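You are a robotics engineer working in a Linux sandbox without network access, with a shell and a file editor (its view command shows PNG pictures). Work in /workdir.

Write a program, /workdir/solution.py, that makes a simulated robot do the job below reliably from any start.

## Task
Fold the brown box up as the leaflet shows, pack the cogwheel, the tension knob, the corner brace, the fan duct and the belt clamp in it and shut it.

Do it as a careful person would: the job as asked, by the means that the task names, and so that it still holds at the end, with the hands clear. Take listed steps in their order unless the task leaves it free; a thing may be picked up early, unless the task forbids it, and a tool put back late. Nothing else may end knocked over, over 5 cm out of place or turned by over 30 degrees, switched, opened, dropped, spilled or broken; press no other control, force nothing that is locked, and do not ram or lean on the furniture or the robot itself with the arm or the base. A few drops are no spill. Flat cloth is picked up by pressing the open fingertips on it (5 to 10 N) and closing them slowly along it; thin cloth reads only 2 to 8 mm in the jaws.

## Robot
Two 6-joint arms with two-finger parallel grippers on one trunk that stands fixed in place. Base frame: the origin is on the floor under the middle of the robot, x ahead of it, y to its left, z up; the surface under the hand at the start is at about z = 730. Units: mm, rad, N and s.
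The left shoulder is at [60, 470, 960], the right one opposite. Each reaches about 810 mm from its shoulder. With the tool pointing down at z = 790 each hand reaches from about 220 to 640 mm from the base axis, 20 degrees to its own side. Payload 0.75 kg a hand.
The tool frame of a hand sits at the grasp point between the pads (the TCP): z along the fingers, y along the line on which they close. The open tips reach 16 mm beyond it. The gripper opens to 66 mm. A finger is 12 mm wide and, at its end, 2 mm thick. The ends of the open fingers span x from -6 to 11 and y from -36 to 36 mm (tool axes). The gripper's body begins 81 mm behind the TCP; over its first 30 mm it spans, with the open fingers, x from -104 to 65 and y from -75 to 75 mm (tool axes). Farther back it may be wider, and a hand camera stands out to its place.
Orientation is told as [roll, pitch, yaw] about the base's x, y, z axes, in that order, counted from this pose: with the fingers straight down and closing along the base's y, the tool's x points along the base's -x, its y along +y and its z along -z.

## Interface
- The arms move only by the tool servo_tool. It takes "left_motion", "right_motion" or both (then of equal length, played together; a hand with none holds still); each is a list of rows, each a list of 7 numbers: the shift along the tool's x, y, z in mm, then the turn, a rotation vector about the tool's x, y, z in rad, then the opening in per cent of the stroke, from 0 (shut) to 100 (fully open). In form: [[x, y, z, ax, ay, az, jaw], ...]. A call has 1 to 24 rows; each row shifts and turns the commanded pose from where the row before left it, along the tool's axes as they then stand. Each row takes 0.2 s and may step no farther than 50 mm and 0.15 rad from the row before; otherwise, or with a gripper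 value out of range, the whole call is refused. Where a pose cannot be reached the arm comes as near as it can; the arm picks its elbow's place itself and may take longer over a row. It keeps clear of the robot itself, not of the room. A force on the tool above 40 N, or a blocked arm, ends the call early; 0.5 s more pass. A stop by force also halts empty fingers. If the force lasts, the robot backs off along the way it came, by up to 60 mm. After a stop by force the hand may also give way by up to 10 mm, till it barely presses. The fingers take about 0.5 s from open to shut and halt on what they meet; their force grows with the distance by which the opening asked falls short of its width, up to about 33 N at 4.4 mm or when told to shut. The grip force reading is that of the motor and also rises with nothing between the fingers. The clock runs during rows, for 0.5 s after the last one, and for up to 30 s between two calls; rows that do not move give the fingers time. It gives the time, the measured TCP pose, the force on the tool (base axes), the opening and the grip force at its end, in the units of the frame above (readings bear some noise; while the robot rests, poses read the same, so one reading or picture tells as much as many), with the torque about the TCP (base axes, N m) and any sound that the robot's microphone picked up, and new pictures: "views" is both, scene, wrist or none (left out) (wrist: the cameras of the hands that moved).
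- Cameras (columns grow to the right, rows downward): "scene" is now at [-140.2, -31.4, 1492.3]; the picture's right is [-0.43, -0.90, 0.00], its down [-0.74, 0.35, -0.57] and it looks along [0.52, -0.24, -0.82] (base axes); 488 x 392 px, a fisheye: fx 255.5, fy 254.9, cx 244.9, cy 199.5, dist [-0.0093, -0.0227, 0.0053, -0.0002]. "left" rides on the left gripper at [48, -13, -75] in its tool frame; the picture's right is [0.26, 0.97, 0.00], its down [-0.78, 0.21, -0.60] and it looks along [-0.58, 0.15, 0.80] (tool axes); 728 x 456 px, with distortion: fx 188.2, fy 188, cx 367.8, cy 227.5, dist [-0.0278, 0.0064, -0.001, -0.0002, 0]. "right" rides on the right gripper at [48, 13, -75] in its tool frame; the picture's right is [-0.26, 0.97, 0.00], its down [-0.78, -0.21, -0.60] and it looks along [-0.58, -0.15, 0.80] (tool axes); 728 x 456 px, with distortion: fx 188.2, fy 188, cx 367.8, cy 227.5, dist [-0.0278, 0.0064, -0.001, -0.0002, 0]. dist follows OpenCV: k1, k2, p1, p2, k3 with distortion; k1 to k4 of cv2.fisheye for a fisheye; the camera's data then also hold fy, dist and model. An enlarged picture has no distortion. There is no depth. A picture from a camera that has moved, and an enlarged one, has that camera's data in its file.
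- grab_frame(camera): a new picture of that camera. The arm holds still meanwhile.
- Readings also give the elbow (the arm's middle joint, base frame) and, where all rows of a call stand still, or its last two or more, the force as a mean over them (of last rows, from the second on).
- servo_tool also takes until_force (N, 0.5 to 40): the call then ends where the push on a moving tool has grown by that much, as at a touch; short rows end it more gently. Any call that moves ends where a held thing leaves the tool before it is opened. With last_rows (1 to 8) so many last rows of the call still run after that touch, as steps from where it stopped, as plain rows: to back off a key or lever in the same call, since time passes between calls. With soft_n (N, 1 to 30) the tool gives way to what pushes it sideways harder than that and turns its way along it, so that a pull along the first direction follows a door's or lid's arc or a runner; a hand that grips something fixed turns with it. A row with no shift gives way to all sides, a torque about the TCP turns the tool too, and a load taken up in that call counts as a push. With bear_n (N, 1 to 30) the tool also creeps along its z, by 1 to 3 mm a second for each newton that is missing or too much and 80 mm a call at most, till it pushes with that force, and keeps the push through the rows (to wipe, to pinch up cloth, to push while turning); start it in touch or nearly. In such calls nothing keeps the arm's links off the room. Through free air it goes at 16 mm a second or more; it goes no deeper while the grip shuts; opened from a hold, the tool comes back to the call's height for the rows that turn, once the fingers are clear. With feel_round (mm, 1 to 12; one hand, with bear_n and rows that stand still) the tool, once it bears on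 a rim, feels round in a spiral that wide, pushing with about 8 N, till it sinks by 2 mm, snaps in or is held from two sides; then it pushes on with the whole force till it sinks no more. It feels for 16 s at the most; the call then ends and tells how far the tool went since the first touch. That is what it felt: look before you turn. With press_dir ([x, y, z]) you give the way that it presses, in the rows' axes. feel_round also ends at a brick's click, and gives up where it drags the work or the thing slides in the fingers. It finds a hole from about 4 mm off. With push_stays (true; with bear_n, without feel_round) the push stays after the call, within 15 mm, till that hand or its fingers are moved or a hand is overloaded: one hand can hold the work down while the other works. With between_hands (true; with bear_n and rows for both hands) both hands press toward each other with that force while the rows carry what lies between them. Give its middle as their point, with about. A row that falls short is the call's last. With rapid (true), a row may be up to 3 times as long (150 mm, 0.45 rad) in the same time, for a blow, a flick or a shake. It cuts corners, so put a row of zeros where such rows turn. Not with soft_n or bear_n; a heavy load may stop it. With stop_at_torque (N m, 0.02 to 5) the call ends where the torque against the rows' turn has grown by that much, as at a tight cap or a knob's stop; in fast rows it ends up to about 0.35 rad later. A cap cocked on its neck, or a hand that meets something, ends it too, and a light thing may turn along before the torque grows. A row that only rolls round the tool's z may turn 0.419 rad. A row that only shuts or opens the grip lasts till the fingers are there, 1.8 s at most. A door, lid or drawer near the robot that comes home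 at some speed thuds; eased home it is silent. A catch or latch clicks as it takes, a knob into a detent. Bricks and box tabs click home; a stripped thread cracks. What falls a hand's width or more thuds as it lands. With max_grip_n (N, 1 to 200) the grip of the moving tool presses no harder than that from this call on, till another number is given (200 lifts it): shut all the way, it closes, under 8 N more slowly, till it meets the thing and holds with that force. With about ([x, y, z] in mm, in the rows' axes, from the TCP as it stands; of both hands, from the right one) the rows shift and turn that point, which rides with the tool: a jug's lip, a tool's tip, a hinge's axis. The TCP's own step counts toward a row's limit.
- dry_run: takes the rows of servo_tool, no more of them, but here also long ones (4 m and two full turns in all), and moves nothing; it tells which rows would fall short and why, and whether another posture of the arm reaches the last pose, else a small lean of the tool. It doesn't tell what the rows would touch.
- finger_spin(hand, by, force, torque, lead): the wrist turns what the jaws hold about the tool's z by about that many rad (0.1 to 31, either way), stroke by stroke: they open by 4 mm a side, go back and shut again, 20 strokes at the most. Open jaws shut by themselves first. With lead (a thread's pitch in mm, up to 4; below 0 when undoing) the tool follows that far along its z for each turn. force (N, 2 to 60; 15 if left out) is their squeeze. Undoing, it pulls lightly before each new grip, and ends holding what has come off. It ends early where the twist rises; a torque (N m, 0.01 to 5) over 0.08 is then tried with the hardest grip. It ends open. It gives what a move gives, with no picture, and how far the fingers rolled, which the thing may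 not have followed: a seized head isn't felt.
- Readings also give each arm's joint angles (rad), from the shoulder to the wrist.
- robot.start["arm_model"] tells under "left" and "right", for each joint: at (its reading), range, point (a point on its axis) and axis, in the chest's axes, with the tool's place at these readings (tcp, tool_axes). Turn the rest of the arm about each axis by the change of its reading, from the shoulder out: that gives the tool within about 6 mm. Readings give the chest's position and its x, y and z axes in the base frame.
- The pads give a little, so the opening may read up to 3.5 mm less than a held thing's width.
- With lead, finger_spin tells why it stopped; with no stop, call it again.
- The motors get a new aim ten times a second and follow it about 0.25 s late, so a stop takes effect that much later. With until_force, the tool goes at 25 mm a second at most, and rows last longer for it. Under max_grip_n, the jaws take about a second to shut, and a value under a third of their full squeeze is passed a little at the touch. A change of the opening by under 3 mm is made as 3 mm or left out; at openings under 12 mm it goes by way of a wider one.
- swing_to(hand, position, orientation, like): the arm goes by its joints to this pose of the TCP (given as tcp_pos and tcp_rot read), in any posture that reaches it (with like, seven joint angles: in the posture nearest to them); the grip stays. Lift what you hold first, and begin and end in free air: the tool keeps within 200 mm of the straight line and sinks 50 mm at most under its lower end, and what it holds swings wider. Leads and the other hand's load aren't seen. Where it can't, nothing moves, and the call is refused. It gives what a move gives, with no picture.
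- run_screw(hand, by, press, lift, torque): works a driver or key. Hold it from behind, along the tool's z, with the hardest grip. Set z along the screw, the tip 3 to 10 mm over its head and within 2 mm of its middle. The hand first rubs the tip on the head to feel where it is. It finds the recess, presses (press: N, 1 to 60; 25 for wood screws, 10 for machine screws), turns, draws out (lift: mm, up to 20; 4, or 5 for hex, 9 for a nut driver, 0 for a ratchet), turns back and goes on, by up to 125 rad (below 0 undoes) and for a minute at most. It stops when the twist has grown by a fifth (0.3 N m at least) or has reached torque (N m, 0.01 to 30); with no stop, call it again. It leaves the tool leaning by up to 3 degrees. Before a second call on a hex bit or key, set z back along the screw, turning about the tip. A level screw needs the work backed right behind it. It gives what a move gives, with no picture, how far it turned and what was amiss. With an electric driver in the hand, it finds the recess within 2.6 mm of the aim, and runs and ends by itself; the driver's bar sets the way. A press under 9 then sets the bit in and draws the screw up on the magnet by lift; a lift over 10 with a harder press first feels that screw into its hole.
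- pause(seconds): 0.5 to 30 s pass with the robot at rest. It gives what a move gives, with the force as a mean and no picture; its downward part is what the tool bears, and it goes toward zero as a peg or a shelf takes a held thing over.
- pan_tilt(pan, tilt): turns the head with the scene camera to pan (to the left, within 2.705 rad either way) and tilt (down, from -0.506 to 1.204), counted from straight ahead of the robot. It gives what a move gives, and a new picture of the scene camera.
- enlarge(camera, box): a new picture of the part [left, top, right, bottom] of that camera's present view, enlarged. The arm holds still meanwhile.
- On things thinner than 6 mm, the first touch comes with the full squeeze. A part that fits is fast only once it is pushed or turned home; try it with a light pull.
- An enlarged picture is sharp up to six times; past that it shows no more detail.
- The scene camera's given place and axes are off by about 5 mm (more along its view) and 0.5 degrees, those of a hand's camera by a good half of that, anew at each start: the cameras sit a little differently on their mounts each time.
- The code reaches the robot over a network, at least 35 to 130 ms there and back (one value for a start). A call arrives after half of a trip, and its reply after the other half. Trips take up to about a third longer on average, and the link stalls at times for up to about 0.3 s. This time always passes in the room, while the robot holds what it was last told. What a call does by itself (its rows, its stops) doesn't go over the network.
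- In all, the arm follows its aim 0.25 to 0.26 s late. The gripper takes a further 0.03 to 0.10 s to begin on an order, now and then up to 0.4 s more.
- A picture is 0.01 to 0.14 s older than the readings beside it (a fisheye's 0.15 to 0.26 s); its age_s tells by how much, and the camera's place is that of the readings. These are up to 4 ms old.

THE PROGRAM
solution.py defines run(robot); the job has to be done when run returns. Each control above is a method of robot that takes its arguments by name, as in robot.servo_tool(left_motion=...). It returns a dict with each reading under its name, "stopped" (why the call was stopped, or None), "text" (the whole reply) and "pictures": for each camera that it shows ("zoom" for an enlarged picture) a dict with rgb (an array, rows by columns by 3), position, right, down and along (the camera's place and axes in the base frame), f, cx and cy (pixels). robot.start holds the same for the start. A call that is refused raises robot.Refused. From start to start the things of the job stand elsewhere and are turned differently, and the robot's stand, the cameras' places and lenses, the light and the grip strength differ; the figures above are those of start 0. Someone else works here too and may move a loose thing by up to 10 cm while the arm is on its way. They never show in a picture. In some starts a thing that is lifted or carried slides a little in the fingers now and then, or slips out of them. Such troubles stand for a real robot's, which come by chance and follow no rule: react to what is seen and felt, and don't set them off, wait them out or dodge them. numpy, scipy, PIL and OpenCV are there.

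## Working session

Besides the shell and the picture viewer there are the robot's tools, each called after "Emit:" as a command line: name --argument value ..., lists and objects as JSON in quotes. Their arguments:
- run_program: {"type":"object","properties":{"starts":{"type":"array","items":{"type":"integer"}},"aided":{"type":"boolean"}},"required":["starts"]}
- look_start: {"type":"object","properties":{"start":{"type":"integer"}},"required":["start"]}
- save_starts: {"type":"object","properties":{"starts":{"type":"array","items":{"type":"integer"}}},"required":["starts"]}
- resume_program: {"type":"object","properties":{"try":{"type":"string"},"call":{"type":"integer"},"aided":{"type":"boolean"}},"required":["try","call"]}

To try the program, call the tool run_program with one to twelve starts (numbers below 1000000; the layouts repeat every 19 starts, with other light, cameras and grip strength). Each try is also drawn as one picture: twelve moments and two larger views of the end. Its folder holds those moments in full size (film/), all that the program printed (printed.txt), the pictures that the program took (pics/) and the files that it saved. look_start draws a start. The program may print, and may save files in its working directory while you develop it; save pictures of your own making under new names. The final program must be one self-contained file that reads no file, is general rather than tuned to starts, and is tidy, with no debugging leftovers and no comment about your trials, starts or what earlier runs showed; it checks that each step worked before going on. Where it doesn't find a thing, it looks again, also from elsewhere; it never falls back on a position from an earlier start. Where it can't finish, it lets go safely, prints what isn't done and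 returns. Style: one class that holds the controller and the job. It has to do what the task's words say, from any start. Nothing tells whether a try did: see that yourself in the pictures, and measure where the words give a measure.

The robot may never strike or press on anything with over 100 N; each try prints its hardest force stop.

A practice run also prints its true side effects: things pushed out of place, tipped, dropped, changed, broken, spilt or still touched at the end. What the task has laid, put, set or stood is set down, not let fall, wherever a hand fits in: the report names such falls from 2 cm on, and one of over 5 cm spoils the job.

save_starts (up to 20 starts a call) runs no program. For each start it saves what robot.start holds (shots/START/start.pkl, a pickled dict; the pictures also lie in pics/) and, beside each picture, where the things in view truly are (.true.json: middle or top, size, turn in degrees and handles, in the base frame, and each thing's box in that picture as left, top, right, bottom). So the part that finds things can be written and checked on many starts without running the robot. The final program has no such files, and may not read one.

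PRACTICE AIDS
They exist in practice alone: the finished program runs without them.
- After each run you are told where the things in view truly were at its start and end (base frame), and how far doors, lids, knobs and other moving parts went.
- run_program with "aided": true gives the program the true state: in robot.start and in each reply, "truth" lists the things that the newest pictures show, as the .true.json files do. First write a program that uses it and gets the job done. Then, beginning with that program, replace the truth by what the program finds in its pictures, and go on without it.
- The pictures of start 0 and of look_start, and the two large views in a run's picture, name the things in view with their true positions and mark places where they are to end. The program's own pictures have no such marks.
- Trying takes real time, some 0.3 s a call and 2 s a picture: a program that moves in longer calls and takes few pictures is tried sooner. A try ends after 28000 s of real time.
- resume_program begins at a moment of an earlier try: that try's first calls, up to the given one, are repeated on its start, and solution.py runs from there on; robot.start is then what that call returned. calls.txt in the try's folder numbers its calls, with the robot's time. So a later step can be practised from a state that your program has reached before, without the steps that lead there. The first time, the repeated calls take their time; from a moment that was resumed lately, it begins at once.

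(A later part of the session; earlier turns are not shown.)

```bash
cd /workdir; cat src/job.py src/parts.py
```

```text
    # ---- the job

    def away_from(self, pose):
        """How far the ends of the box are from where they would be at that pose."""
        return np.linalg.norm(apply(self.box - pose, [(0, 130, 0), (0, -215, 0)]), axis=1).max()

    def bring_to(self, spot, name):
        """Slides the box to the spot unless it stands there, and looks at the named panel."""
        goal = on_table(*spot)
        for _ in range(10):
            view = self.glance(name)
            if self.away_from(goal) < 22:
                if self.examine(view, name):
                    return
            elif not self.clear_way(goal):
                self.attempt(self.shift, goal)
        raise Unfinished("the box could not be slid to where the arms reach it")

    def raise_flap(self, name, spot, peak, enough):
        """Folds a flap upright: levers it till the fingers can take it, then bends it over so that it stays."""
        bends = 0
        for _ in range(12):
            if spot:
                self.bring_to(spot, name)
            else:
                self.look(name)
            if self.angle(name) > (enough - 4 * max(bends - 1, 0)) * DEG:
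                return
            if not spot and 11 * DEG < self.angle(name) < 60 * DEG and apply(self.box, (0, -55, 0))[0] < 280:
                self.attempt(self.draw, name)                        # levering shoves the blank toward the table's edge
            elif self.angle(name) < 27 * DEG:
                self.attempt(self.lever, name, 75 * DEG)
            else:
                self.attempt(self.stand_up, name, min(peak + 5 * bends, 145 if "side" in name else 160) * DEG)
                bends += 1
        raise Unfinished(f"the {name} panel is not folded")

    def fold_ear(self, name):
        for turns in range(6):
            self.bring_to(EAR_SPOT, name)
            if self.angle(name) > (80 - 3 * max(turns - 1, 0)) * DEG:
                return
            self.attempt(self.turn_ear, name, min(154 + 3 * turns, 160) * DEG)
        raise Unfinished(f"the {name} panel is not folded")

    def fold_front(self):
        """Raises the front wall, rolls the inner wall over the ears and presses its tabs home."""
        presses = 0
        for _ in range(16):
            spot = FRONT_SPOT if self.angle("front") > 33 * DEG else INNER_SPOT
            self.bring_to(spot, "inner")
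            front, fold = self.angle("front") / DEG, self.angle("inner") / DEG
            if front > 78 and fold > 140:
                if self.clicks >= 2 and presses or presses >= 3:
                    return
                self.attempt(self.press, 77, 49, 28)
                presses += 1
            elif front > 33 and spot == INNER_SPOT:
                continue
            elif front > 33 and fold < 48:
                self.attempt(self.bend_top)
            elif front > 33:
                self.clicks = presses = 0
                self.attempt(self.roll_front)
            elif self.on_inner(front * DEG, fold * DEG, 176)[1] > 4.5:
                self.attempt(self.lift_front)
                self.angles["front"] = 50 * DEG
            else:
                self.attempt(self.lever, "inner", 44 * DEG)
        raise Unfinished("the front wall is not folded")

    def fold_back(self):
        for _ in range(5):
            self.bring_to(BACK_SPOT, "back")
            if self.angle("back") > 26 * DEG:
                return
            self.attempt(self.raise_back)
        raise Unfinished("the back wall is not raised")

    def shut(self):
        for _ in range(8):
            self.look("lid")
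            if self.angle("back") + self.angle("lid") < 120 * DEG and self.away_from(on_table(*PACKING_SPOT)) > 22:
                self.bring_to(PACKING_SPOT, "lid")
            fold = (self.angle("back") + self.angle("lid")) / DEG
            if fold > 175:
                return
            if fold > 168:
                self.attempt(self.press, 50, 49, 8)
            else:
                self.attempt(self.close_lid)
        raise Unfinished("the lid is not shut")

    def steps(self):
        return [("finding the box", self.prepare),
                ("clearing the box's way", lambda: self.clear_way(on_table(*NEAR_EDGE_SPOT))),
                ("the far side", lambda: self.raise_flap("side+", None, 145, 78)),
                ("the near side", lambda: self.raise_flap("side-", NEAR_EDGE_SPOT, 145, 78)),
                ("the front ears", lambda: [self.fold_ear("front ear" + s) for s in "+-"]),
                ("the back ears", lambda: [self.fold_ear("back ear" + s) for s in "+-"]),
                ("the front wall", self.fold_front),
                ("the far wing", lambda: self.raise_flap("wing+", WING_SPOT, 152, 87)),
                ("the near wing", lambda: self.raise_flap("wing-", NEAR_EDGE_SPOT, 155, 87)),
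                ("the tuck flap", lambda: self.raise_flap("flap", NEAR_EDGE_SPOT, 124, 62)),
                ("the back wall", self.fold_back),
                ("packing", self.pack),
                ("shutting the lid", self.shut),
                ("taking the hands away", self.park)]

    def run(self):
        """Takes the steps in their order; one that is cut short begins again with a look."""
        steps = self.steps()
        for k, (_, step) in enumerate(steps):
            try:
                if not any(self.attempt(step) for _ in range(3)):
                    raise Unfinished("the arms were stopped again and again")
            except Unfinished as reason:
                print(f"Not done, as {reason}: {', '.join(name for name, _ in steps[k:])}.")
                self.attempt(self.park)
                return
        print("The box is folded, packed and shut.")

    # ---- the parts

    def find_part(self, name, view, grid, colours):
        """The pose and the grips of a part in a view, or None; one that has toppled is taken as a block."""
        eye, number = view[1][:3, 3], list(PARTS).index(name)
        others = cKDTree(self.others[self.others[:, 2] == number, :2])
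        outlines = [o for o in blobs(colours == number, grid, 300) if others.query((o.min(0) + o.max(0)) / 2)[0] > 10]
        fits = [fit_part(np.array(PARTS[name][1]), outline, view) for outline in outlines]
        if fits and min(f[0] for f in fits) < 2.6:
            return min(fits, key=lambda f: f[0])[1], PARTS[name][2]
        for outline in outlines if len(self.others) else []:
            centre, size, yaw = cv2.minAreaRect(np.float32(eye[:2] + (outline - eye[:2]) * (1 - 9 / (eye[2] - TABLE))))
            if 28 < max(size) < 75:
                return on_table(*centre, yaw * DEG), [(0, 0, a, w) for a, w in zip((0, 90), size) if w < max(min(size) + 8, 45)]
        return None

    def survey(self):
        """Finds the parts that aren't packed yet, and all else that lies on the table."""
        grid, self.parts = table_grid((130, -420), (780, 460), 1.0, 0), {}
        for k, view in enumerate(self.views_of([vec(x, y, TABLE) for x in (190, 700) for y in (-280, 380)])):
            colours = colour_map(view, grid)
            if k == 0:
                things = cv2.morphologyEx(np.uint8(colours != 5), cv2.MORPH_OPEN, np.ones((7, 7)))[::4, ::4] > 0
                self.clutter = np.c_[grid[::4, ::4][things][:, :2], colours[::4, ::4][things]]
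            found = {name: self.find_part(name, view, grid, colours) for name in PARTS if name not in {**self.parts, **self.stowed}}
            self.parts.update({name: part for name, part in found.items() if part})
            if all(found.values()):
                break
        if not len(self.others) and len(self.parts) == len(PARTS):
            apart = cKDTree([pose[:2, 3] for pose, _ in self.parts.values()]).query(self.clutter[:, :2])[0] > 45
            self.others = self.clutter[apart]

    def outline(self, box):
        """Points along the edges of all panels, with the box standing at that pose."""
        frames, points = panel_frames(self.angles), []
        for name, (_, _, _, corners) in PANELS.items():
            corners = apply(box @ frames[name], [(x, y, 0) for x, y in corners])
            points += list(np.linspace(corners, np.roll(corners, 1, axis=0), 12))
        return np.concatenate(points)

    def room(self, name):
        """Tells for points on the table how far the nearest thing other than this part is."""
        own = ((self.clutter[:, 2] == list(PARTS).index(name))
               & (np.linalg.norm(self.clutter[:, :2] - self.parts[name][0][:2, 3], axis=1) < 50))
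        walls = self.outline(self.box)
        tree = cKDTree(np.r_[self.clutter[~own, :2], walls[walls[:, 2] > TABLE + 8, :2]])
        return lambda points: tree.query(np.asarray(points)[..., :2])[0]

    def plan_carry(self, name, spots, headings, lean):
        """The best hand, grip, width and end pose for taking a part to one of the spots [(point, cost), ...].

        The closing line ends along one of the headings; the hand leans by the same angle at both ends."""
        (part, grips), room, picks = self.parts[name], self.room(name), []
        for hand, (x, y, heading, width), flip, tilt in product(HANDS, grips, (1, -1), range(-lean, lean + 1, 10)):
            closing = turn(Z * heading * DEG) @ X
            fingers = [vec(x, y, 0) + closing * k * (width / 2 + d) for k in (1, -1) for d in (6, 13)]
            grip = tool_pose(vec(x, y, 5), -Z, closing, (flip, tilt * DEG))
            cost = (self.strain_of(hand, [part @ grip, raised(part @ grip, 80)], floor=30) + abs(tilt) * DEG
                    + 0.1 * max(12 - room(apply(part, fingers)).min(), 0) + 0.02 * (width - grips[0][3]))
            picks += [(cost, hand, grip, width, heading * DEG)] * int(cost < 8)
        picks.sort(key=lambda pick: pick[0])
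        best, plan = 8, None
        for hand in HANDS:
            for cost, _, grip, width, heading in [pick for pick in picks if pick[1] == hand][:12]:
                for (point, price), end in product(sorted(spots, key=lambda spot: spot[1]), headings):
                    if cost + price < best:
                        T = frame(turn(Z * (end - heading)), point) @ grip
                        total = cost + price + self.strain_of(hand, [T, raised(T, 80)], floor=30)
                        if total < best:
                            best, plan = total, (hand, grip, width, T)
        return plan

    def carry(self, name, hand, grip, width, end):
        """Takes a close look at a part, picks it up and sets it down with the tool at `end`."""
        part, grips = self.parts[name]
        gap = min(width + 16, STROKE)
        self.travel(hand, raised(part @ grip, 80), STROKE)
        view = self.view(hand, apply(part, prism(across((50, -50), (50, 50)), 18)))
        grid = table_grid(part[:2, 3] - 70, part[:2, 3] + 70, 0.5, 0)
        seen = self.find_part(name, view, grid, colour_map(view, grid, sheen=0.25))
        if not seen or np.linalg.norm(seen[0][:2, 3] - part[:2, 3]) > 25:
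            raise Stopped(f"the {name} has moved")
        wanted = (part @ grip)[:3, 1]
        x, y, heading, width = max(seen[1], key=lambda g: abs(seen[0][:3, :3] @ turn(Z * g[2] * DEG)[:, 0] @ wanted))
        closing = seen[0][:3, :3] @ turn(Z * heading * DEG)[:, 0]
        twist = np.arcsin(np.cross(wanted, closing * np.sign(closing @ wanted))[2])
        T = about(apply(part @ grip, Z * TIP), Z * twist) @ part @ grip
        T[:2, 3] += (apply(seen[0], (x, y, 0)) - apply(T, Z * TIP))[:2]
        self.move(hand, [(raised(T, 40), gap)], 100)
        self.move(hand, [(T, gap)], 50, rest=1)
        self.move(hand, [(T, 0)], rest=6, grip=PART_GRIP)
        if self.now[hand + "_width"] < min(width - 12, 12):
            raise Stopped(f"the {name} is not in the fingers")
        self.move(hand, [(raised(T, 80), 0)], 100, grip=PART_GRIP)
        try:
            self.travel(hand, raised(end, 80), 0, grip=PART_GRIP)
        except (Stopped, self.robot.Refused):
            if self.now[hand + "_width"] < min(width - 12, 12):
                raise
            self.travel(hand, raised(T, 80), 0, grip=PART_GRIP)          # the way is barred: the part goes back
            end = T
        self.move(hand, [(raised(end, 15), 0)], 100, grip=PART_GRIP)
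        self.move(hand, [(end, 0)], 40, rest=1, grip=PART_GRIP)
        gap = min(self.now[hand + "_width"] + 10, STROKE)
        self.move(hand, [(end, gap), (end, gap), (raised(end, 80), gap)], 100)

    def set_aside(self, name, zone):
        """Takes a part to a free spot outside the zone, within easy reach of an arm."""
        points = table_grid((260, -200), (620, 300), 20, 0).reshape(-1, 3)
        room = self.room(name)(points)
        reach = np.min([np.linalg.norm((points - shoulder(h))[:, :2], axis=1) for h in HANDS], axis=0)
        costs = (0.03 * np.maximum(75 - room, 0) + 0.01 * np.maximum(reach - 540, 0)
                 + 0.004 * np.clip(160 - points[:, 1], 0, 150) + 0.002 * np.maximum(points[:, 1] - 200, 0))
        spots = [(p, c) for p, c, r in zip(points, costs, room) if r > 42 and depth_in(zone, p) < -55]
        plan = self.plan_carry(name, spots, np.arange(12) * 30 * DEG, 50)
        if not plan:
            raise Unfinished(f"the {name} is out of reach")
        self.attempt(self.carry, name, *plan)

    def zone(self, goal):
        """The ground that the box covers on its way to `goal`, with room for a finger before its front."""
        points = np.r_[self.outline(self.box), self.outline(goal)]
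        if self.angles["front"] < 30 * DEG and self.angles["front ear+"] > 45 * DEG:
            points = np.r_[points, apply(goal, [(0, 225, 0)])]
        return cv2.convexHull(np.float32(points[:, :2]))

    def clear_way(self, goal):
        """Sets aside the parts that lie in the box's way; tells whether there were any."""
        zone = self.zone(goal)
        for tries in range(14):
            self.survey()
            in_way = [name for name, (pose, _) in self.parts.items()
                      if depth_in(zone, pose[:3, 3]) > -40 and not self.inside(pose[:3, 3])]
            if not in_way:
                return tries > 0
            self.set_aside(max(in_way, key=lambda name: self.parts[name][0][1, 3]), zone)
        raise Unfinished("the parts could not be cleared from the box's way")

    def inside(self, point):
        """Whether a point lies between the walls of the folded box."""
        x, y, _ = apply(np.linalg.inv(self.box), point)
        return self.angles["front"] > 80 * DEG and abs(x) < 80 and abs(y) < 75

    def look_inside(self):
        """Looks into the box from above and notes where the parts in it lie."""
        hand = self.overlook(self.box[:3, 3] - 78 * self.box[:3, 1], -self.box[:3, 1], (-10,), 300)
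        view = self.view(hand, apply(self.box, prism(across((90, -85), (90, 85)), 48)))
        grid = table_grid(self.box[:2, 3] - 130, self.box[:2, 3] + 130, 1.0, 15)
        colours = colour_map(view, grid)
        self.stowed = {}
        for number, name in enumerate(PARTS):
            for outline in blobs(colours == number, grid, 150):
                centre = vec(*cv2.minAreaRect(np.float32(outline))[0], TABLE)
                if self.inside(centre):
                    self.stowed[name] = centre

    def pack(self):
        for _ in range(16):
            self.bring_to(PACKING_SPOT, "base")
            self.look_inside()
            missing = [name for name in PARTS if name not in self.stowed]
            if not missing:
                return
            self.survey()
            if not self.parts:
                continue
            name = min(self.parts, key=lambda name: self.parts[name][0][1, 3])
            places = [apply(self.box, (x, y, CARD + 0.5)) for x, y in PLACES_IN_BOX]
            spots = [(p, 0.02 * k + 0.1 * sum(max(46 - np.linalg.norm((p - q)[:2]), 0) for q in self.stowed.values()))
                     for k, p in enumerate(places)]
            yaw = rotvec(self.box[:3, :3])[2]
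            plan = self.plan_carry(name, spots, (yaw + np.pi / 2, yaw - np.pi / 2), 20)
            if plan:
                self.attempt(self.carry, name, *plan)
            else:
                self.set_aside(name, self.zone(self.box))
        raise Unfinished(f"not in the box: {', '.join(missing)}")
```

```bash
cd /workdir; ./lg 084_start27 10 13 | cut -c1-900 | head -70
```

```text
##### 084_start27 
== 10 the back wall (call 962) > 965 shift (319,-109,-0.4) [0,0] > 974 raise_back (315,-107,-2.1) [44,0]true[20,25] err(-3,-2,-2.1) q [36,60] (319,-105,-0.8) [40,0]true[20,25]
== 11 packing (call 995) > 998 shift (334,-9,-0.9) [] > 1009 carry belt clamp left tilt 20 w 24 from (567,46,-52.0) to [375.8 -42.2 755.6]
belt clamp:  (565,46,130.0) (array([565.5,  44.1]), 131.0, 0) (334,-9,-0.9) [] > 1025 carry fan duct left tilt 10 w 40 from (563,162,26.6) to [288.  -40.8 755.3]
fan duct:  (556,161,-60.0) (array([557.5, 159.1]), -60.0, 0) (333,-9,-0.5) [] > 1041 carry fan duct right tilt 0 w 37 from (283,-41,90.0) to [285.1 -41.1 754.5]
fan duct:  (272,-41,88.0) (array([271.5, -41.9]), 89.0, 0) (333,-9,-0.6) [] > 1057 carry fan duct right tilt 0 w 36 from (287,-42,90.0) to [285.2 -41.  754.5]
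fan duct:  (280,-42,90.0) (array([279.5, -42.9]), 90.0, 0) (333,-9,-0.6) [] > 1073 carry fan duct right tilt 0 w 36 from (286,-42,0.0) to [285.2 -41.  754.5]
fan duct:  (278,-42,90.0) (array([277.5, -41.9]), 89.0, 0) (333,-9,-0.6) [] > 1089 carry fan duct right tilt 0 w 36 from (287,-42,0.0) to [285.2 -41.  754.5]
fan duct:  (279,-42,90.0) (array([278.5, -41.9]), 89.0, 0) (333,-9,-0.6) [] > 1105 carry fan duct right tilt 0 w 37 from (286,-43,90.0) to [285.2 -41.  754.5]
fan duct:  (277,-43,90.0) (array([276.5, -43.9]), 89.0, 0) (332,-8,0.1) [] > 1121 carry fan duct right tilt 0 w 36 from (285,-44,90.0) to [284.5 -40.5 754.5]
fan duct:  (277,-44,90.0) (array([276.5, -43.9]), 89.0, 0) (331,-7,0.4) [] > 1137 carry fan duct right tilt 0 w 36 from (285,-42,90.0) to [283.3 -38.9 754.5]
fan duct:  (276,-42,90.0) (array([275.5, -41.9]), 89.0, 0) (329,-7,1.5) [] err(-1,-2,-1.5) > 1153 carry fan duct right tilt 0 w 36 from (282,-45,90.0) to [282.  -40.3 754.5]
fan duct:  (273,-45,92.0) (array([271.5, -45.9]), 91.0, 0) (327,-7,2.8) [] > 1169 carry fan duct right tilt 0 w 37 from (282,-42,0.0) to [280.7 -41.4 754.5]
fan duct:  (272,-43,92.0) (array([271.5, -43.9]), 92.0, 0) (324,-5,4.1) [] > 1185 carry fan duct right tilt 0 w 38 from (279,-44,4.4) to [278.8 -40.6 754.5]
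fan duct:  (270,-45,94.0) (array([269.5, -45.9]), 93.0, 0) > 1198 shift (328,-6,-1.6) [] err(-1,-2,-1.6) > 1210 carry fan duct left tilt 0 w 37 from (280,-40,90.0) to [279.  -37.1 754.5]
fan duct:  (271,-39,86.0) (array([269.5, -40.9]), 88.0, 0) (327,-7,-1.1) [] > 1226 carry fan duct left tilt 0 w 36 from (279,-37,90.0) to [278.9 -38.  754.5]
fan duct:  (270,-36,90.0) (array([268.5, -37.9]), 90.0, 0) (328,-7,-0.9) [] > 1242 carry fan duct left tilt 0 w 37 from (280,-38,90.0) to [279.3 -38.2 754.5]
fan duct:  (271,-37,88.0) (array([270.5, -38.9]), 88.0, 0) (328,-6,-1.1) [] > 1258 carry fan duct left tilt 0 w 36 from (280,-38,0.0) to [279.8 -37.4 754.5]
fan duct:  (271,-36,88.0) (array([269.5, -37.9]), 90.0, 0) FAILED Unfinished('not in the box: cogwheel, tension knob, corner brace, fan duct') ['attempt:step(*args)', 'told:try: f()', 'pack:raise Unfinished(f"not in the box: {\', \'.join(miss']
```

```bash
cd /workdir; ls runs/084_start27 | grep -E "p10[0-9][0-9]" | head -40; ./lg 084_start20 10 13 | cut -c1-400 | head -30;  ./lg 084_start32 10 13 | cut -c1-400 | head -24;  ./lg 084_start22 10 13 | cut -c1-1500 | head -30
```

```text
p1005_S_base.pkl
p1005_S_base.png
p1007_W_inside.pkl
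p1007_W_inside.png
p1009_V.pkl
p1009_V.png
p1011_P_belt clamp.pkl
p1011_P_belt clamp.png
p1021_S_base.pkl
p1021_S_base.png
p1023_W_inside.pkl
p1023_W_inside.png
p1025_V.pkl
p1025_V.png
p1027_P_fan duct.pkl
p1027_P_fan duct.png
p1037_S_base.pkl
p1037_S_base.png
p1039_W_inside.pkl
p1039_W_inside.png
p1041_V.pkl
p1041_V.png
p1043_P_fan duct.pkl
p1043_P_fan duct.png
p1053_S_base.pkl
p1053_S_base.png
p1055_W_inside.pkl
p1055_W_inside.png
p1057_V.pkl
p1057_V.png
p1059_P_fan duct.pkl
p1059_P_fan duct.png
p1069_S_base.pkl
p1069_S_base.png
p1071_W_inside.pkl
p1071_W_inside.png
p1073_V.pkl
p1073_V.png
p1075_P_fan duct.pkl
p1075_P_fan duct.png
##### 084_start20 
== 10 the back wall (call 722) > 725 shift (325,-108,0.1) [0,0] > 734 raise_back (325,-103,1.4) [30,0]
== 11 packing (call 751) > 754 shift (335,-10,0.0) [] > 765 carry tension knob left tilt 10 w 33 from (499,69,40.0) to [380.2 -42.  755.3]
tension knob:  (496,69,-172.0) (array([496.5,  69.6]), 29.0, 0) (334,-10,0.0) [] > 781 carry corner brace left tilt 10 w 40 from (582,162,-122.0) to [268.7 -42.  755.3]
corner brace:  (578,161,-120.0) (array([578.5, 161.6]), -122.0, 0) (333,-10,-0.3) [] > 797 carry belt clamp left tilt 0 w 24 from (320,201,118.0) to [380.9  15.8 754.5]
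belt clamp:  (319,199,-62.0) (array([318.5, 200.6]), -60.0, 0) (332,-10,-0.1) [] > 813 carry fan duct left tilt 0 w 38 from (399,201,-94.0) to [276.1  16.1 754.5]
fan duct:  (397,200,-90.0) (array([396.5, 200.6]), -89.0, 0) (332,-10,-0.1) [] > 829 carry fan duct right tilt 0 w 38 from (289,19,-90.0) to [276.1  16.1 754.5]
fan duct:  (285,17,-90.0) (array([283.5,  18.6]), -90.0, 0) (332,-10,-0.1) [] > 845 carry fan duct right tilt 0 w 36 from (287,15,90.0) to [284.1  16.1 754.5]
fan duct:  (284,13,-90.0) (array([282.5,  14.6]), -88.0, 0) (332,-10,-0.1) [] > 861 carry fan duct right tilt 0 w 38 from (297,13,-86.0) to [372.1  16.  754.5]
fan duct:  (295,11,-86.0) (array([293.5,  12.6]), -86.0, 0) (332,-10,-0.1) [] > 879 carry belt clamp right tilt 0 w 24 from (378,25,33.3) to [284.1  16.1 754.5]
belt clamp:  none (array([381.5,  17.6]), 0.0, 0) STOP carry raise Stopped(f"the {name} has moved") the belt clamp has moved (332,-10,-0.1) [] > 893 carry belt clamp left tilt 0 w 19 from (376,12,8.5) to [284.1  16.1 754.5]
belt clamp:  none (array([381.5,  17.6]), 0.0, 0) STOP carry raise Stopped(f"the {name} has moved") the belt clamp has moved (332,-10,-0.1) [] > 907 carry belt clamp left tilt 0 w 19 from (374,12,5.0) to [284.1  16.1 754.5]
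belt clamp:  none (array([381.5,  17.6]), 0.0, 0) STOP carry raise Stopped(f"the {name} has moved") the belt clamp has moved (332,-10,-0.1) [] > 921 carry belt clamp left tilt 0 w 20 from (377,11,12.1) to [284.1  16.1 754.5]
belt clamp:  none (array([381.5,  17.6]), 0.0, 0) STOP carry raise Stopped(f"the {name} has moved") the belt clamp has moved (332,-10,-0.1) [] > 935 carry belt clamp left tilt 0 w 24 from (379,15,92.0) to [284.1  16.1 754.5]
belt clamp:  none (array([381.5,  17.6]), 0.0, 0) STOP carry raise Stopped(f"the {name} has moved") the belt clamp has moved (332,-10,-0.1) [] > 949 carry belt clamp left tilt 0 w 20 from (377,12,10.3) to [284.1  16.1 754.5]
belt clamp:  none (array([381.5,  17.6]), 0.0, 0) STOP carry raise Stopped(f"the {name} has moved") the belt clamp has moved (332,-10,-0.1) [] > 963 carry belt clamp left tilt 0 w 22 from (376,12,4.1) to [284.1  16.1 754.5]
belt clamp:  none (array([381.5,  17.6]), 0.0, 0) STOP carry raise Stopped(f"the {name} has moved") the belt clamp has moved (332,-10,-0.1) [] > 977 carry belt clamp right tilt 0 w 42 from (378,12,14.0) to [284.1  16.1 754.5] :: 978 ['right hand out of reach, approached as far as the arm can: row 13 (row 13: the arm would meet the other arm; short by 35.0 mm and 0.017 rad)'] STOP carry self.travel
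belt clamp:  none (array([381.5,  17.6]), 0.0, 0) STOP carry raise Stopped(f"the {name} has moved") the belt clamp has moved FAILED Unfinished('not in the box: cogwheel, belt clamp') ['attempt:step(*args)', 'told:try: f()', 'pack:raise Unfinished(f"not in the box: {\', \'.join(miss']
##### 084_start32 
== 10 the back wall (call 728) > 731 shift (328,-111,-0.4) [0,0] > 740 raise_back (327,-106,1.1) [32,0]
== 11 packing (call 757) > 760 shift (336,-11,0.1) [] > 771 carry cogwheel right tilt 30 w 40 from (557,-4,158.0) to [336.  153.1 751.9]
cogwheel:  (555,-5,134.0) (array([553.2,  -5.5]), -63.0, 0) (336,-10,0.2) [] > 787 carry tension knob left tilt 10 w 33 from (503,62,160.0) to [381.2 -42.3 755.3]
tension knob:  (499,61,138.0) (array([500.2,  59.5]), 23.0, 0) (336,-10,0.3) [] > 803 carry belt clamp left tilt 0 w 24 from (523,120,118.0) to [288.4 -42.7 754.5]
belt clamp:  (519,119,120.0) (array([522.2, 117.5]), -60.0, 0) (336,-10,0.3) [] > 819 carry belt clamp right tilt 0 w 24 from (293,-41,4.0) to [288.4 -42.7 754.5]
belt clamp:  (290,-42,-178.0) (array([289.2, -42.5]), 1.0, 0) (336,-12,0.2) [] > 835 carry belt clamp right tilt 0 w 24 from (292,-44,2.0) to [288.4 -44.2 754.5]
belt clamp:  (289,-45,0.0) (array([288.2, -45.5]), 0.0, 0) (336,-13,0.2) [] > 851 carry belt clamp right tilt 0 w 24 from (293,-44,4.0) to [288.4 -45.2 754.5]
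belt clamp:  (290,-45,2.0) (array([289.2, -45.5]), 0.0, 0) (336,-15,0.2) [] > 867 carry belt clamp right tilt 0 w 24 from (293,-45,-178.0) to [288.4 -47.2 754.5]
belt clamp:  (290,-46,-178.0) (array([289.2, -46.5]), 0.0, 0) (336,-15,0.2) [] > 883 carry belt clamp right tilt 0 w 24 from (291,-50,2.0) to [288.4 -47.7 754.5]
belt clamp:  (288,-51,0.0) (array([287.2, -51.5]), -1.0, 0) (336,-15,0.2) [] > 899 carry belt clamp right tilt 0 w 24 from (292,-48,2.0) to [288.4 -47.7 754.5]
belt clamp:  (289,-49,0.0) (array([288.2, -49.5]), 0.0, 0) (336,-17,0.7) [] > 915 carry belt clamp right tilt 0 w 24 from (293,-51,-178.0) to [288.3 -50.  754.5]
belt clamp:  (290,-52,0.0) (array([290.2, -51.5]), 0.0, 0) (336,-16,0.7) [] > 931 carry belt clamp right tilt 0 w 24 from (292,-54,4.0) to [288.8 -49.1 754.5]
belt clamp:  (288,-55,2.0) (array([287.2, -54.5]), 0.0, 0) (335,-17,1.1) [] > 947 carry belt clamp right tilt 0 w 24 from (292,-52,2.0) to [287.7 -50.3 754.5]
belt clamp:  (289,-53,2.0) (array([288.2, -53.5]), 0.0, 0) (335,-17,1.1) [] > 963 carry belt clamp right tilt 0 w 24 from (292,-54,4.0) to [287.6 -50.4 754.5]
belt clamp:  (288,-55,-178.0) (array([287.2, -54.5]), 1.0, 0) (335,-19,1.5) [] > 979 carry belt clamp right tilt 0 w 24 from (292,-55,4.0) to [287.5 -52.2 754.5]
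belt clamp:  (289,-56,2.0) (array([288.2, -55.5]), 1.0, 0) (334,-21,1.9) [] > 995 carry belt clamp right tilt 0 w 24 from (291,-55,2.0) to [287.4 -54.6 754.5]
belt clamp:  (287,-57,2.0) (array([286.2, -56.5]), 1.0, 0) (333,-23,2.6) [] > 1011 carry belt clamp right tilt 0 w 24 from (290,-60,4.0) to [286.7 -57.  754.5]
belt clamp:  (287,-61,4.0) (array([286.2, -61.5]), 2.0, 0) FAILED Unfinished('not in the box: cogwheel, corner brace, fan duct, belt clamp') ['attempt:step(*args)', 'told:try: f()', 'pack:raise Unfinished(f"not in the box: {\', \'.join(miss']
##### 084_start22 
== 10 the back wall (call 836) > 839 shift (326,-111,0.9) [0,0] > 848 raise_back (325,-108,1.6) [32,0]true[29,5]
== 11 packing (call 865) > 868 carry belt clamp left tilt 0 w 24 from (319,63,62.0) to [380. 140. 751.]
belt clamp:  (319,63,-120.0) (array([318.6,  63.4]), -120.0, 0) > 882 shift (333,-14,0.6) [] > 893 carry cogwheel left tilt 0 w 40 from (515,120,22.0) to [285.8 -47.  754.5]
cogwheel:  (515,120,128.0) (array([512.6, 120.4]), -20.0, 0) (333,-14,0.6) [] > 909 carry belt clamp left tilt 0 w 24 from (380,141,-58.0) to [381.2  12.  754.5]
belt clamp:  (380,141,120.0) (array([378.6, 141.4]), -60.0, 0) (333,-14,0.6) [] > 925 carry corner brace left tilt 0 w 40 from (299,181,122.0) to [300.2  11.2 754.5]
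corner brace:  (299,182,120.0) (array([297.6, 181.4]), 120.0, 0) (333,-14,0.6) [] > 941 carry fan duct left tilt 0 w 38 from (502,201,58.0) to [341.5 -17.4 754.5]
fan duct:  (502,201,60.0) (array([500.6, 202.4]), 60.0, 0) (333,-14,0.6) [] > 957 carry tension knob left tilt 10 w 33 from (418,203,-20.0) to [379.  -46.  755.3]
tension knob:  (417,202,72.0) (array([415.6, 203.4]), 36.0, 0) (333,-14,0.6) []
== 12 shutting the lid (call 971) (334,-15,0.4) [31,2] > 975 close_lid !! 998 (left hand):  45 N STOP close_lid self.tuck_flap() (337,-24,-0.0) [67,65]true[51,48] err(30,-5,4.0) q [80,19] (309,-19,-2.9) [29,59]true[52,49] err(32,13,10.1) q [91,-2] (274,-25,-13.1) [55,45]true[52,49] > 1018 shift ?? locate 1025 q 0.78 moved 4 (334,-7,1.2) (334,-7,1.2) [28,60]true[51,48] err(44,23,12.2) q [87,10] ?? locate 1029 q 0.79 moved 50 (286,-21,-11.0) > 1030 shift ?? locate 1037 q 0.77 moved 5 (340,-10,1.2) (340,-10,1.2) [88,33]true[51,48] err(36,21,12.2) q [86,4] ?? locate 1041 q 0.89 moved 41 (302,-25,-11.0) > 1042 shift ?? locate 1049 q 0.79 moved 7 (334,-17,1.3) (334,-17,1.3) [31,59]true[50,48] err(33,9,9.3) q [85,4] ?? locate 1053 q 0.89 moved 36 (298,-22,-8.8) > 1054 shift ?? locate 1061 q 0.78 moved 3 (334,-13,0.8) (334,-13,0.8) [29,60]true[50,48] err(32,13,10.8) q [83,14] > 1066 shift ?? locate 1073 q 0.77 moved 3 (335,-13,0.9) (335,-13,0.9) [29,59]true[50,48] err(40,21,11.9) q [86,10] FAILED Unfinished('the box could not be slid to where the arms reach it') ['told:try: f()', 'shut:self.bring_to(PACKING_SPOT, "lid")', 'bring_to:raise Unfinished("the box could not be slid to whe']
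```

```bash
cd /workdir; cat src/head.py
```

```text
"""Folds the flat brown box as its leaflet shows, packs five parts in it and shuts it."""
from contextlib import suppress
from itertools import product

import cv2
import numpy as np
from scipy.ndimage import gaussian_filter1d
from scipy.spatial import cKDTree
from scipy.spatial.transform import Rotation

cv2.setNumThreads(1)

# ---- the robot (mm, rad; joints: waist, shoulder, elbow, forearm roll, wrist pitch, wrist roll)
HANDS = ("right", "left")
SIDE = {"right": 1, "left": -1}
UPPER_ARM, ELBOW_KINK, FOREARM, HAND_LENGTH = 305.85, 0.196, 300.0, 200.0
JOINT_LOW = np.array([-3.05, -1.81, 0.3, -3.05, -1.83, -3.05])
JOINT_HIGH = np.array([3.05, 1.22, 3.1, 3.05, 2.19, 3.05])
JOINT_STIFFNESS = np.array([120.0, 200, 230, 50, 50, 20])     # N m / rad
DOWN = np.diag([-1.0, 1.0, -1.0])
STROKE, TIP = 66.0, 16.0
TABLE = 730.0
PLATE_EDGE, PLATE_TOP = 190.0, 840.0                          # the robot's own mounting plate, with a margin
LEAFLET_FOOT = 535.0                                          # a leaning leaflet may stand from here on
HAND_HULL = np.array([(x, y, z) for x in (-35, 27) for y in (-78, 78) for z in (-72, -105)]
                     + [(58, 0, -70), (-107, 20, -88), (-107, -20, -88), (-107, 0, -130)], float)
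OPEN_FINGER = np.array([(x, y, 18) for x in (-8, 14) for y in (31, 39)] + [(x, y, -40) for x in (-30, 27) for y in (31, 80)], float)
X, Y, Z = np.eye(3)
DEG = np.pi / 180

# ---- the blank, lying flat: x across it, y toward the front wall, z up from the table
CARD = 3.0


def both_sides(name, parent, hinge, axis, outline):
    """The far (+x) panel and its mirror image, the near (-x) one."""
    return {name + s: (parent + s if parent == "side" else parent, (k * hinge[0], hinge[1]),
                       (axis[0], k * axis[1]), [(k * x, y) for x, y in outline])
            for s, k in (("+", 1), ("-", -1))}


def across(*half):
    return list(half) + [(-x, y) for x, y in reversed(half)]


# name: (parent, point on the crease, axis of the fold, outline)
PANELS = {
    "base": (None, (0, 0), (1, 0), across((86.5, -81.5), (86.5, 81.5))),
    **both_sides("side", "base", (86.5, 0), (0, -1), [(86.5, -78), (131.5, -78), (131.5, 78.3), (86.5, 78.3)]),
    **both_sides("front ear", "side", (0, 78.3), (1, 0),
                 [(89.5, 78.3), (129.5, 78.3), (129.5, 118), (120, 137), (89.5, 137)]),
    **both_sides("back ear", "side", (0, -78), (-1, 0),
                 [(89.5, -78), (129.5, -78), (129.5, -109.5), (120, -130), (89.5, -130)]),
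    "front": ("base", (0, 81.5), (1, 0), across((87, 81.5), (87, 126.6))),
    "top": ("front", (0, 126.6), (1, 0), across((84, 126.6), (84, 133.4))),
    "inner": ("top", (0, 133.4), (1, 0),
              across((83.5, 133.4), (80.5, 176), (64, 176), (62, 179.5), (32, 179.5), (30, 176))),
    "back": ("base", (0, -81.5), (-1, 0), across((87, -81.5), (87, -127))),
    "lid": ("back", (0, -127), (-1, 0), across((82, -127), (82, -279))),
    **both_sides("wing", "lid", (82, 0), (0, -1),
                 [(82, -132), (95, -140), (107, -153), (118.5, -172), (118.5, -257), (82, -270)]),
    "flap": ("lid", (0, -279), (-1, 0), across((77, -279), (66, -315))),
}
# the panels that are lifted from the table: the middle of the crease and the length to the free edge
FLAPS = {"side+": ((86.5, 0), 45), "side-": ((-86.5, 0), 45), "wing+": ((82, -215), 36.5),
         "wing-": ((-82, -215), 36.5), "flap": ((0, -279), 36), "inner": ((0, 130), 46)}
# the dark creases, slits and slots of the flat blank: (from, to, width)
DARK_LINES = [((-25, 81.5), (25, 81.5), 5), ((-84, -81.5), (84, -81.5), 5), ((-80, 130), (80, 130), 11),
              ((-80, -126.3), (80, -126.3), 6), ((-76, -278), (76, -278), 5)] + [
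    ((k * a[0], a[1]), (k * b[0], b[1]), w) for k in (1, -1) for a, b, w in (
        ((86.5, -76), (86.5, 76), 5), ((90, 78.4), (129, 78.4), 5), ((90, -78), (129, -78), 5),
        ((81.6, -134), (81.6, -268), 5), ((88.3, 80), (88.3, 126), 2.5), ((88.3, -80), (88.3, -126), 2.5),
        ((31, 75.2), (64, 75.2), 3.5))]

# for each panel the points to look at, and from which side
LOOKOUTS = {"side": [((128, 0), (1, 0))], "wing": [((115, -215), (1, 0))], "flap": [((0, -312), (0, -1))],
            "front ear": [((0, 120), (0, 1))], "back ear": [((0, -120), (0, -1))],
            "inner": [((0, 165), (0, 1)), ((0, 40), (0, -1))], "base": [], "back": [((0, -40), (0, 1))], "lid": [((0, 85), (0, 1))]}
# where the box is slid to, so that the arms reach what they work on: (x, y) of its middle
NEAR_EDGE_SPOT, EAR_SPOT, INNER_SPOT, FRONT_SPOT = (390, -162), (365, -185), (335, -130), (335, -10)
WING_SPOT, BACK_SPOT, PACKING_SPOT = (335, -100), (325, -108), (335, -10)
PLACES_IN_BOX = [(48, -32), (-48, -32), (48, 26), (-48, 26), (0, -3)]


# ---- the parts
def prism(outline, height):
    return [(x, y, z) for x, y in outline for z in (0, height)]


def disc(radius, height):
    return prism([(radius * np.cos(a), radius * np.sin(a)) for a in np.arange(24) * 15 * DEG], height)


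# name: (colour as shares of red, green and blue, with the wood's as white; corners;
#        grips as (x, y, heading of the closing line, width))
PARTS = {
    "cogwheel": ((0.10, 0.27, 0.63), disc(20.5, 11) + disc(8, 17), [(0, 0, a, 40) for a in range(0, 180, 15)]),
    "tension knob": ((0.64, 0.16, 0.21), disc(17, 17), [(0, 0, a, 33) for a in range(0, 180, 15)]),
    "corner brace": ((0.19, 0.47, 0.34), prism([(-20, -20), (20, -20), (20, -12), (-12, 20), (-20, 20)], 18),
                     [(0, -15, 0, 40), (-15, 0, 90, 40)]),
    "fan duct": ((0.57, 0.34, 0.09), prism([(-19, -20), (19, -20), (19, 1), (11, 20), (-11, 20), (-19, 1)], 17),
                 [(0, -8, 0, 38), (0, 0, 90, 40)]),
    "belt clamp": ((0.42, 0.44, 0.14), prism(across((21, -12), (21, 12)), 17), [(0, 0, 90, 24), (0, 0, 0, 42)]),
}
WOOD, GREY = (0.333, 0.333, 0.333), (0.24, 0.31, 0.45)
PART_GRIP = 20


class Unfinished(Exception):
    """A step could not be done."""


class Stopped(Exception):
    """A motion was cut short, or can't be made."""


def vec(*v):
    return np.array(v, float)


def unit(v):
    return v / np.linalg.norm(v, axis=-1, keepdims=True)


def turn(v):
    """The rotation matrix of a rotation vector."""
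    return cv2.Rodrigues(np.asarray(v, float))[0]


def rotvec(R):
    return Rotation.from_matrix(R).as_rotvec()


def frame(R=None, p=(0, 0, 0)):
    T = np.eye(4)
    T[:3, 3] = p
    if R is not None:
        T[:3, :3] = R
    return T


def apply(T, points):
    return np.asarray(points, float) @ T[:3, :3].T + T[:3, 3]


def about(point, v):
    """The motion that turns by the rotation vector v about a point."""
    R = turn(v)
    return frame(R, point - R @ point)


def blend(A, B, s):
    return frame(A[:3, :3] @ turn(s * rotvec(A[:3, :3].T @ B[:3, :3])), A[:3, 3] + s * (B[:3, 3] - A[:3, 3]))


def on_table(x, y, yaw=0.0):
    return frame(turn(Z * yaw), (x, y, TABLE))


def raised(T, height):
    return frame(p=Z * height) @ T


def shoulder(hand):
    return vec(60, -470 * SIDE[hand], 960)


def chain(hand, q):
    """The tool's pose, and each joint's axis and a point on it."""
    s, root = SIDE[hand], shoulder(hand)
    waist = turn(Z * s * q[0])
    elbow = root + waist @ vec(np.sin(q[1] + ELBOW_KINK), 0, np.cos(q[1] + ELBOW_KINK)) * UPPER_ARM
    fore = waist @ turn(Y * (q[1] + q[2]))
    wrist = elbow + fore[:, 2] * FOREARM
    rolled = fore @ turn(Z * s * q[3])
    R = rolled @ turn(Y * q[4]) @ turn(Z * s * q[5])
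    axes = np.array([s * Z, waist[:, 1], waist[:, 1], s * fore[:, 2], rolled[:, 1], s * R[:, 2]])
    return frame(R, wrist + R[:, 2] * HAND_LENGTH), axes, np.array([root, root, elbow, wrist, wrist, wrist])


def solve_joints(hand, T, like):
    """The joint angles for a tool pose that lie nearest to `like`, or None beyond reach."""
    s = SIDE[hand]
    w = T[:3, 3] - T[:3, 2] * HAND_LENGTH - shoulder(hand)
    c = (w @ w - UPPER_ARM ** 2 - FOREARM ** 2) / (2 * UPPER_ARM * FOREARM)
    if abs(c) > 1:
        return None
    waist, bend = np.arctan2(w[1], w[0]), np.arccos(c)
    lift = np.arctan2(np.hypot(w[0], w[1]), w[2]) - np.arctan2(FOREARM * np.sin(bend), UPPER_ARM + FOREARM * c)
    M = (turn(Z * waist) @ turn(Y * (lift + bend))).T @ T[:3, :3]
    options = []
    for k in (1, -1):
        q = vec(s * waist, lift - ELBOW_KINK, bend + ELBOW_KINK, s * np.arctan2(k * M[1, 2], k * M[0, 2]),
                k * np.arccos(np.clip(M[2, 2], -1, 1)), s * np.arctan2(k * M[2, 1], -k * M[2, 0]))
        options.append(q)
    return min(options, key=lambda q: abs(q[3] - like[3]) + abs(q[4] - like[4]))


def gravity(hand, q):
    """The torque (N m) that the arm's weight puts on each joint."""
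    T, axes, at = chain(hand, q)
    load = np.zeros(6)
    for mass, centre, last in ((0.8, (at[0] + at[2]) / 2, 2), (0.7, (at[2] + at[3]) / 2, 3),
                               (0.9, at[3] + T[:3, 2] * 80, 5)):
        arm = centre - at[:last]
        load[:last] += mass * 9.81e-3 * (arm[:, 0] * axes[:last, 1] - arm[:, 1] * axes[:last, 0])
    return load


def tool_pose(tip, along, closing, style=(1, 0)):
    """The pose with the point between the fingertips at `tip`, the fingers `along` and closing as told.

    A style rolls the hand half round (-1) and tilts it about the closing line."""
    flip, tilt = style
    z = unit(np.asarray(along, float))
    y = unit(closing - z * (closing @ z))
    R = turn(y * tilt) @ np.array([np.cross(flip * y, z), flip * y, z]).T
    return frame(R, tip - z * 6 * abs(np.sin(tilt)) - R[:, 2] * TIP)


def panel_frames(angles):
    """Each panel's motion from the flat blank, for the given crease angles."""
    frames = {"base": np.eye(4)}
    for name, (parent, point, axis, _) in PANELS.items():
        if parent:
            frames[name] = frames[parent] @ about(vec(*point, CARD / 2), vec(*axis, 0) * angles.get(name, 0))
    return frames


def front_angles(front, fold, top=None):
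    """The three creases of the front; unless told, the first crease takes the most of a fold over the wall's top."""
    top = np.interp(fold / DEG, (0, 40, 125), (0, 12, 90)) * DEG if top is None else top
    return {"front": front, "top": top, "inner": fold - top}


def on_lid(back, lid, y, clear=0.0):
    """(y, z) in the box of a point of the lid, or that far outside it."""
    return apply(panel_frames({"back": back, "lid": lid})["lid"], (0, y, -clear))[1:]


def underside(radius, angle):
    """The point (x, z) on the outer face of a flap, this far from its crease."""
    return vec(radius * np.cos(angle) + CARD / 2 * np.sin(angle), CARD / 2 * (1 - np.cos(angle)) + radius * np.sin(angle))


def camera_pose(picture):
    u, _, vt = np.linalg.svd(np.array([picture["right"], picture["down"], picture["along"]], float).T)
    return frame(u @ vt, picture["position"])


def project(picture, pose, points):
    """The pixels of points for a camera at `pose`; points out of its field land far outside."""
    c = (np.asarray(points, float) - pose[:3, 3]) @ pose[:3, :3]
    depth = np.maximum(c[..., 2], 1e-3)
    x, y = c[..., 0] / depth, c[..., 1] / depth
    r2 = np.clip(x * x + y * y, 1e-12, 9)
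    k = picture.get("dist")
    if picture.get("model") == "radial":
        g = 1 + r2 * (k[0] + r2 * (k[1] + r2 * k[4]))
        x, y = x * g + 2 * k[2] * x * y + k[3] * (r2 + 2 * x * x), y * g + k[2] * (r2 + 2 * y * y) + 2 * k[3] * x * y
    elif picture.get("model") == "fisheye":
        t = np.arctan(np.sqrt(r2))
        g = t * (1 + k[0] * t ** 2 + k[1] * t ** 4 + k[2] * t ** 6 + k[3] * t ** 8) / np.sqrt(r2)
        x, y = x * g, y * g
    pixels = np.stack([x * picture["f"] + picture["cx"], y * picture.get("fy", picture["f"]) + picture["cy"]], -1)
    return np.where((r2 < 9)[..., None], pixels, -1e4)


def sample(image, pixels):
    flat = pixels.reshape(len(pixels), -1, 2).astype(np.float32)
    return cv2.remap(image, flat, None, cv2.INTER_LINEAR).reshape(pixels.shape[:-1] + image.shape[2:])


def brown_shades(picture):
    """The log brightness of a picture, and where it shows card or wood."""
    rgb = picture["rgb"].astype(np.float32)
    r, g, b = rgb.transpose(2, 0, 1)
    grey = rgb.mean(2)
    brown = ((r > b * 1.15) & (r < g * 1.55) & (r > g) & (grey > 45)).astype(np.uint8)
    brown = cv2.erode(cv2.morphologyEx(brown, cv2.MORPH_CLOSE, np.ones((7, 7))), np.ones((5, 5)))
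    return np.log(grey + 5), brown.astype(np.float32)


def table_grid(low, high, step, height):
    x, y = np.meshgrid(*(np.arange(a, b, step) for a, b in zip(low, high)), indexing="ij")
    return np.stack([x, y, np.full_like(x, TABLE + height, float)], -1)


def colour_map(view, grid, dimmest=0.55, sheen=0.0):
    """What each point of a grid looks like: a part (by its number), wood (5) or anything else (6).

    Bright points may be paler than a part's colour by the share `sheen`."""
    picture = view[0]
    wood = np.median(picture["rgb"][brown_shades(picture)[1] > 0], axis=0)
    rgb = sample(np.float32(picture["rgb"] / wood), project(*view, grid))
    shares, light = rgb / (rgb.sum(2, keepdims=True) + 1e-6), rgb.mean(2)

    def distance(colour, paler=0.0):
        return ((shares - np.float32(vec(*colour) * (1 - paler) + vec(*GREY) * paler)) ** 2).sum(2)

    distances = [np.minimum(distance(c), distance(c, sheen) + (light < 0.6)) if sheen else distance(c) for c, _, _ in PARTS.values()]
    nearest = np.argmin(distances + [distance(WOOD), distance(GREY)], axis=0)
    return np.where(light > np.where(nearest == 5, dimmest, 0.17), nearest, 6)


def blobs(mask, grid, least):
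    """The outlines, on the grid's plane, of the patches of a mask that cover at least so many square mm."""
    mask = cv2.morphologyEx(np.uint8(mask), cv2.MORPH_OPEN, np.ones((3, 3)))
    mask = cv2.morphologyEx(mask, cv2.MORPH_CLOSE, np.ones((5, 5)))
    cell = (grid[1, 0, 0] - grid[0, 0, 0]) ** 2
    return [grid[c[:, 0, 1], c[:, 0, 0], :2] for c in cv2.findContours(mask, cv2.RETR_EXTERNAL, cv2.CHAIN_APPROX_SIMPLE)[0]
            if cv2.contourArea(c) * cell > least]


def fit_part(corners, outline, view):
    """The misfit (mm) and the pose of a part whose silhouette on the table has that outline."""
    eye = view[1][:3, 3]
    blur = 1.3 * np.linalg.norm(eye - (*outline[0], TABLE)) / view[0]["f"]
    ways = np.array([turn(Z * a)[:2, 0] for a in np.arange(36) * 10 * DEG])
    yaws = np.arange(0, 360, 2) * DEG
    turned = np.array([corners @ turn(Z * a).T for a in yaws])
    scale = ((eye[2] - TABLE) / (eye[2] - TABLE - turned[..., 2]))[..., None]
    seen, at = (outline @ ways.T).max(0) + blur, np.tile(outline.mean(0), (len(yaws), 1))
    for _ in range(4):
        misfit = seen - ((eye[:2] + (turned[..., :2] + at[:, None] - eye[:2]) * scale) @ ways.T).max(1)
        at += misfit @ ways * 2 / len(ways) / scale.mean()
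    misfit = np.sqrt((misfit ** 2).mean(1))
    best = misfit.argmin()
    return misfit[best], on_table(*at[best], yaws[best])


def depth_in(polygon, point):
    """How far a point lies inside a polygon; below zero outside."""
    return cv2.pointPolygonTest(polygon, (float(point[0]), float(point[1])), True)
```

```bash
cd /workdir; python3 sheet.py v/a.png 2 1.0 084_start27/p1039_W 084_start20/p0827_W 084_start32/p0817_W 084_start20/p0877_W; cat sheet.py; cat t2.py
```

```text
# usage: sheet.py out ncols scale files...
import sys,cv2,glob
from plot import grid
ims=[]
for f in sys.argv[4:]:
    for g in sorted(glob.glob('runs/'+f+'*.png'))[:1]:
        im=cv2.imread(g); s=float(sys.argv[3]); im=cv2.resize(im,None,fx=s,fy=s,interpolation=cv2.INTER_AREA if s<1 else cv2.INTER_CUBIC); cv2.putText(im,g[5:-4],(3,12),0,0.4,(255,255,255)); ims.append(im)
cv2.imwrite(sys.argv[1],grid(ims,int(sys.argv[2])))
import sys,glob,pickle,os,time
src=''.join(open(f'/workdir/src/{f}.py').read() for f in 'head match ctl see look find parts fold roll lid job'.split()); exec(src)
from plot import grid
np.set_printoptions(precision=1,suppress=True,linewidth=220)
TN={'left side':'side+','right side':'side-','left front ear':'front ear+','right front ear':'front ear-','left back ear':'back ear+','right back ear':'back ear-','front wall':'front','wall top':'top','inner wall':'inner','back wall':'back','lid':'lid','left lid wing':'wing+','right lid wing':'wing-','lid flap':'flap'}
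_off={}
def shot(f):
    d=pickle.load(open(f,'rb')); d['view'][0]['rgb']=cv2.imread(f[:-4]+'.png')[:,:,::-1].copy(); r=os.path.dirname(f)
    if 'off' not in d:
        if r not in _off: k=pickle.load(open(r+'/st_k1.pkl','rb')); _off[r]=k['box'][:2,3]-k['_truth']['brown box']['centre'][:2]
        d['off']=_off[r]
    b=d['truth'].get('brown box')
    if b: d['tbox']=on_table(*(b['centre'][:2]+d['off']),np.radians((b['yaw']+360)%360-180))
    d['tang']={**dict.fromkeys(PANELS,0.),**{TN[k[10:]]:v['now']*DEG for k,v in d['truth'].items() if k[10:] in TN}}
    d['name']=os.path.basename(f)[:-4].split('_')[-1]; d['id']=os.path.basename(r).replace('_start','/')+'/'+os.path.basename(f)[1:5]
    return d
def bstr(B): return f"({B[0,3]:.1f},{B[1,3]:.1f},{rotvec(B[:3,:3])[2]/DEG:.1f})"
```

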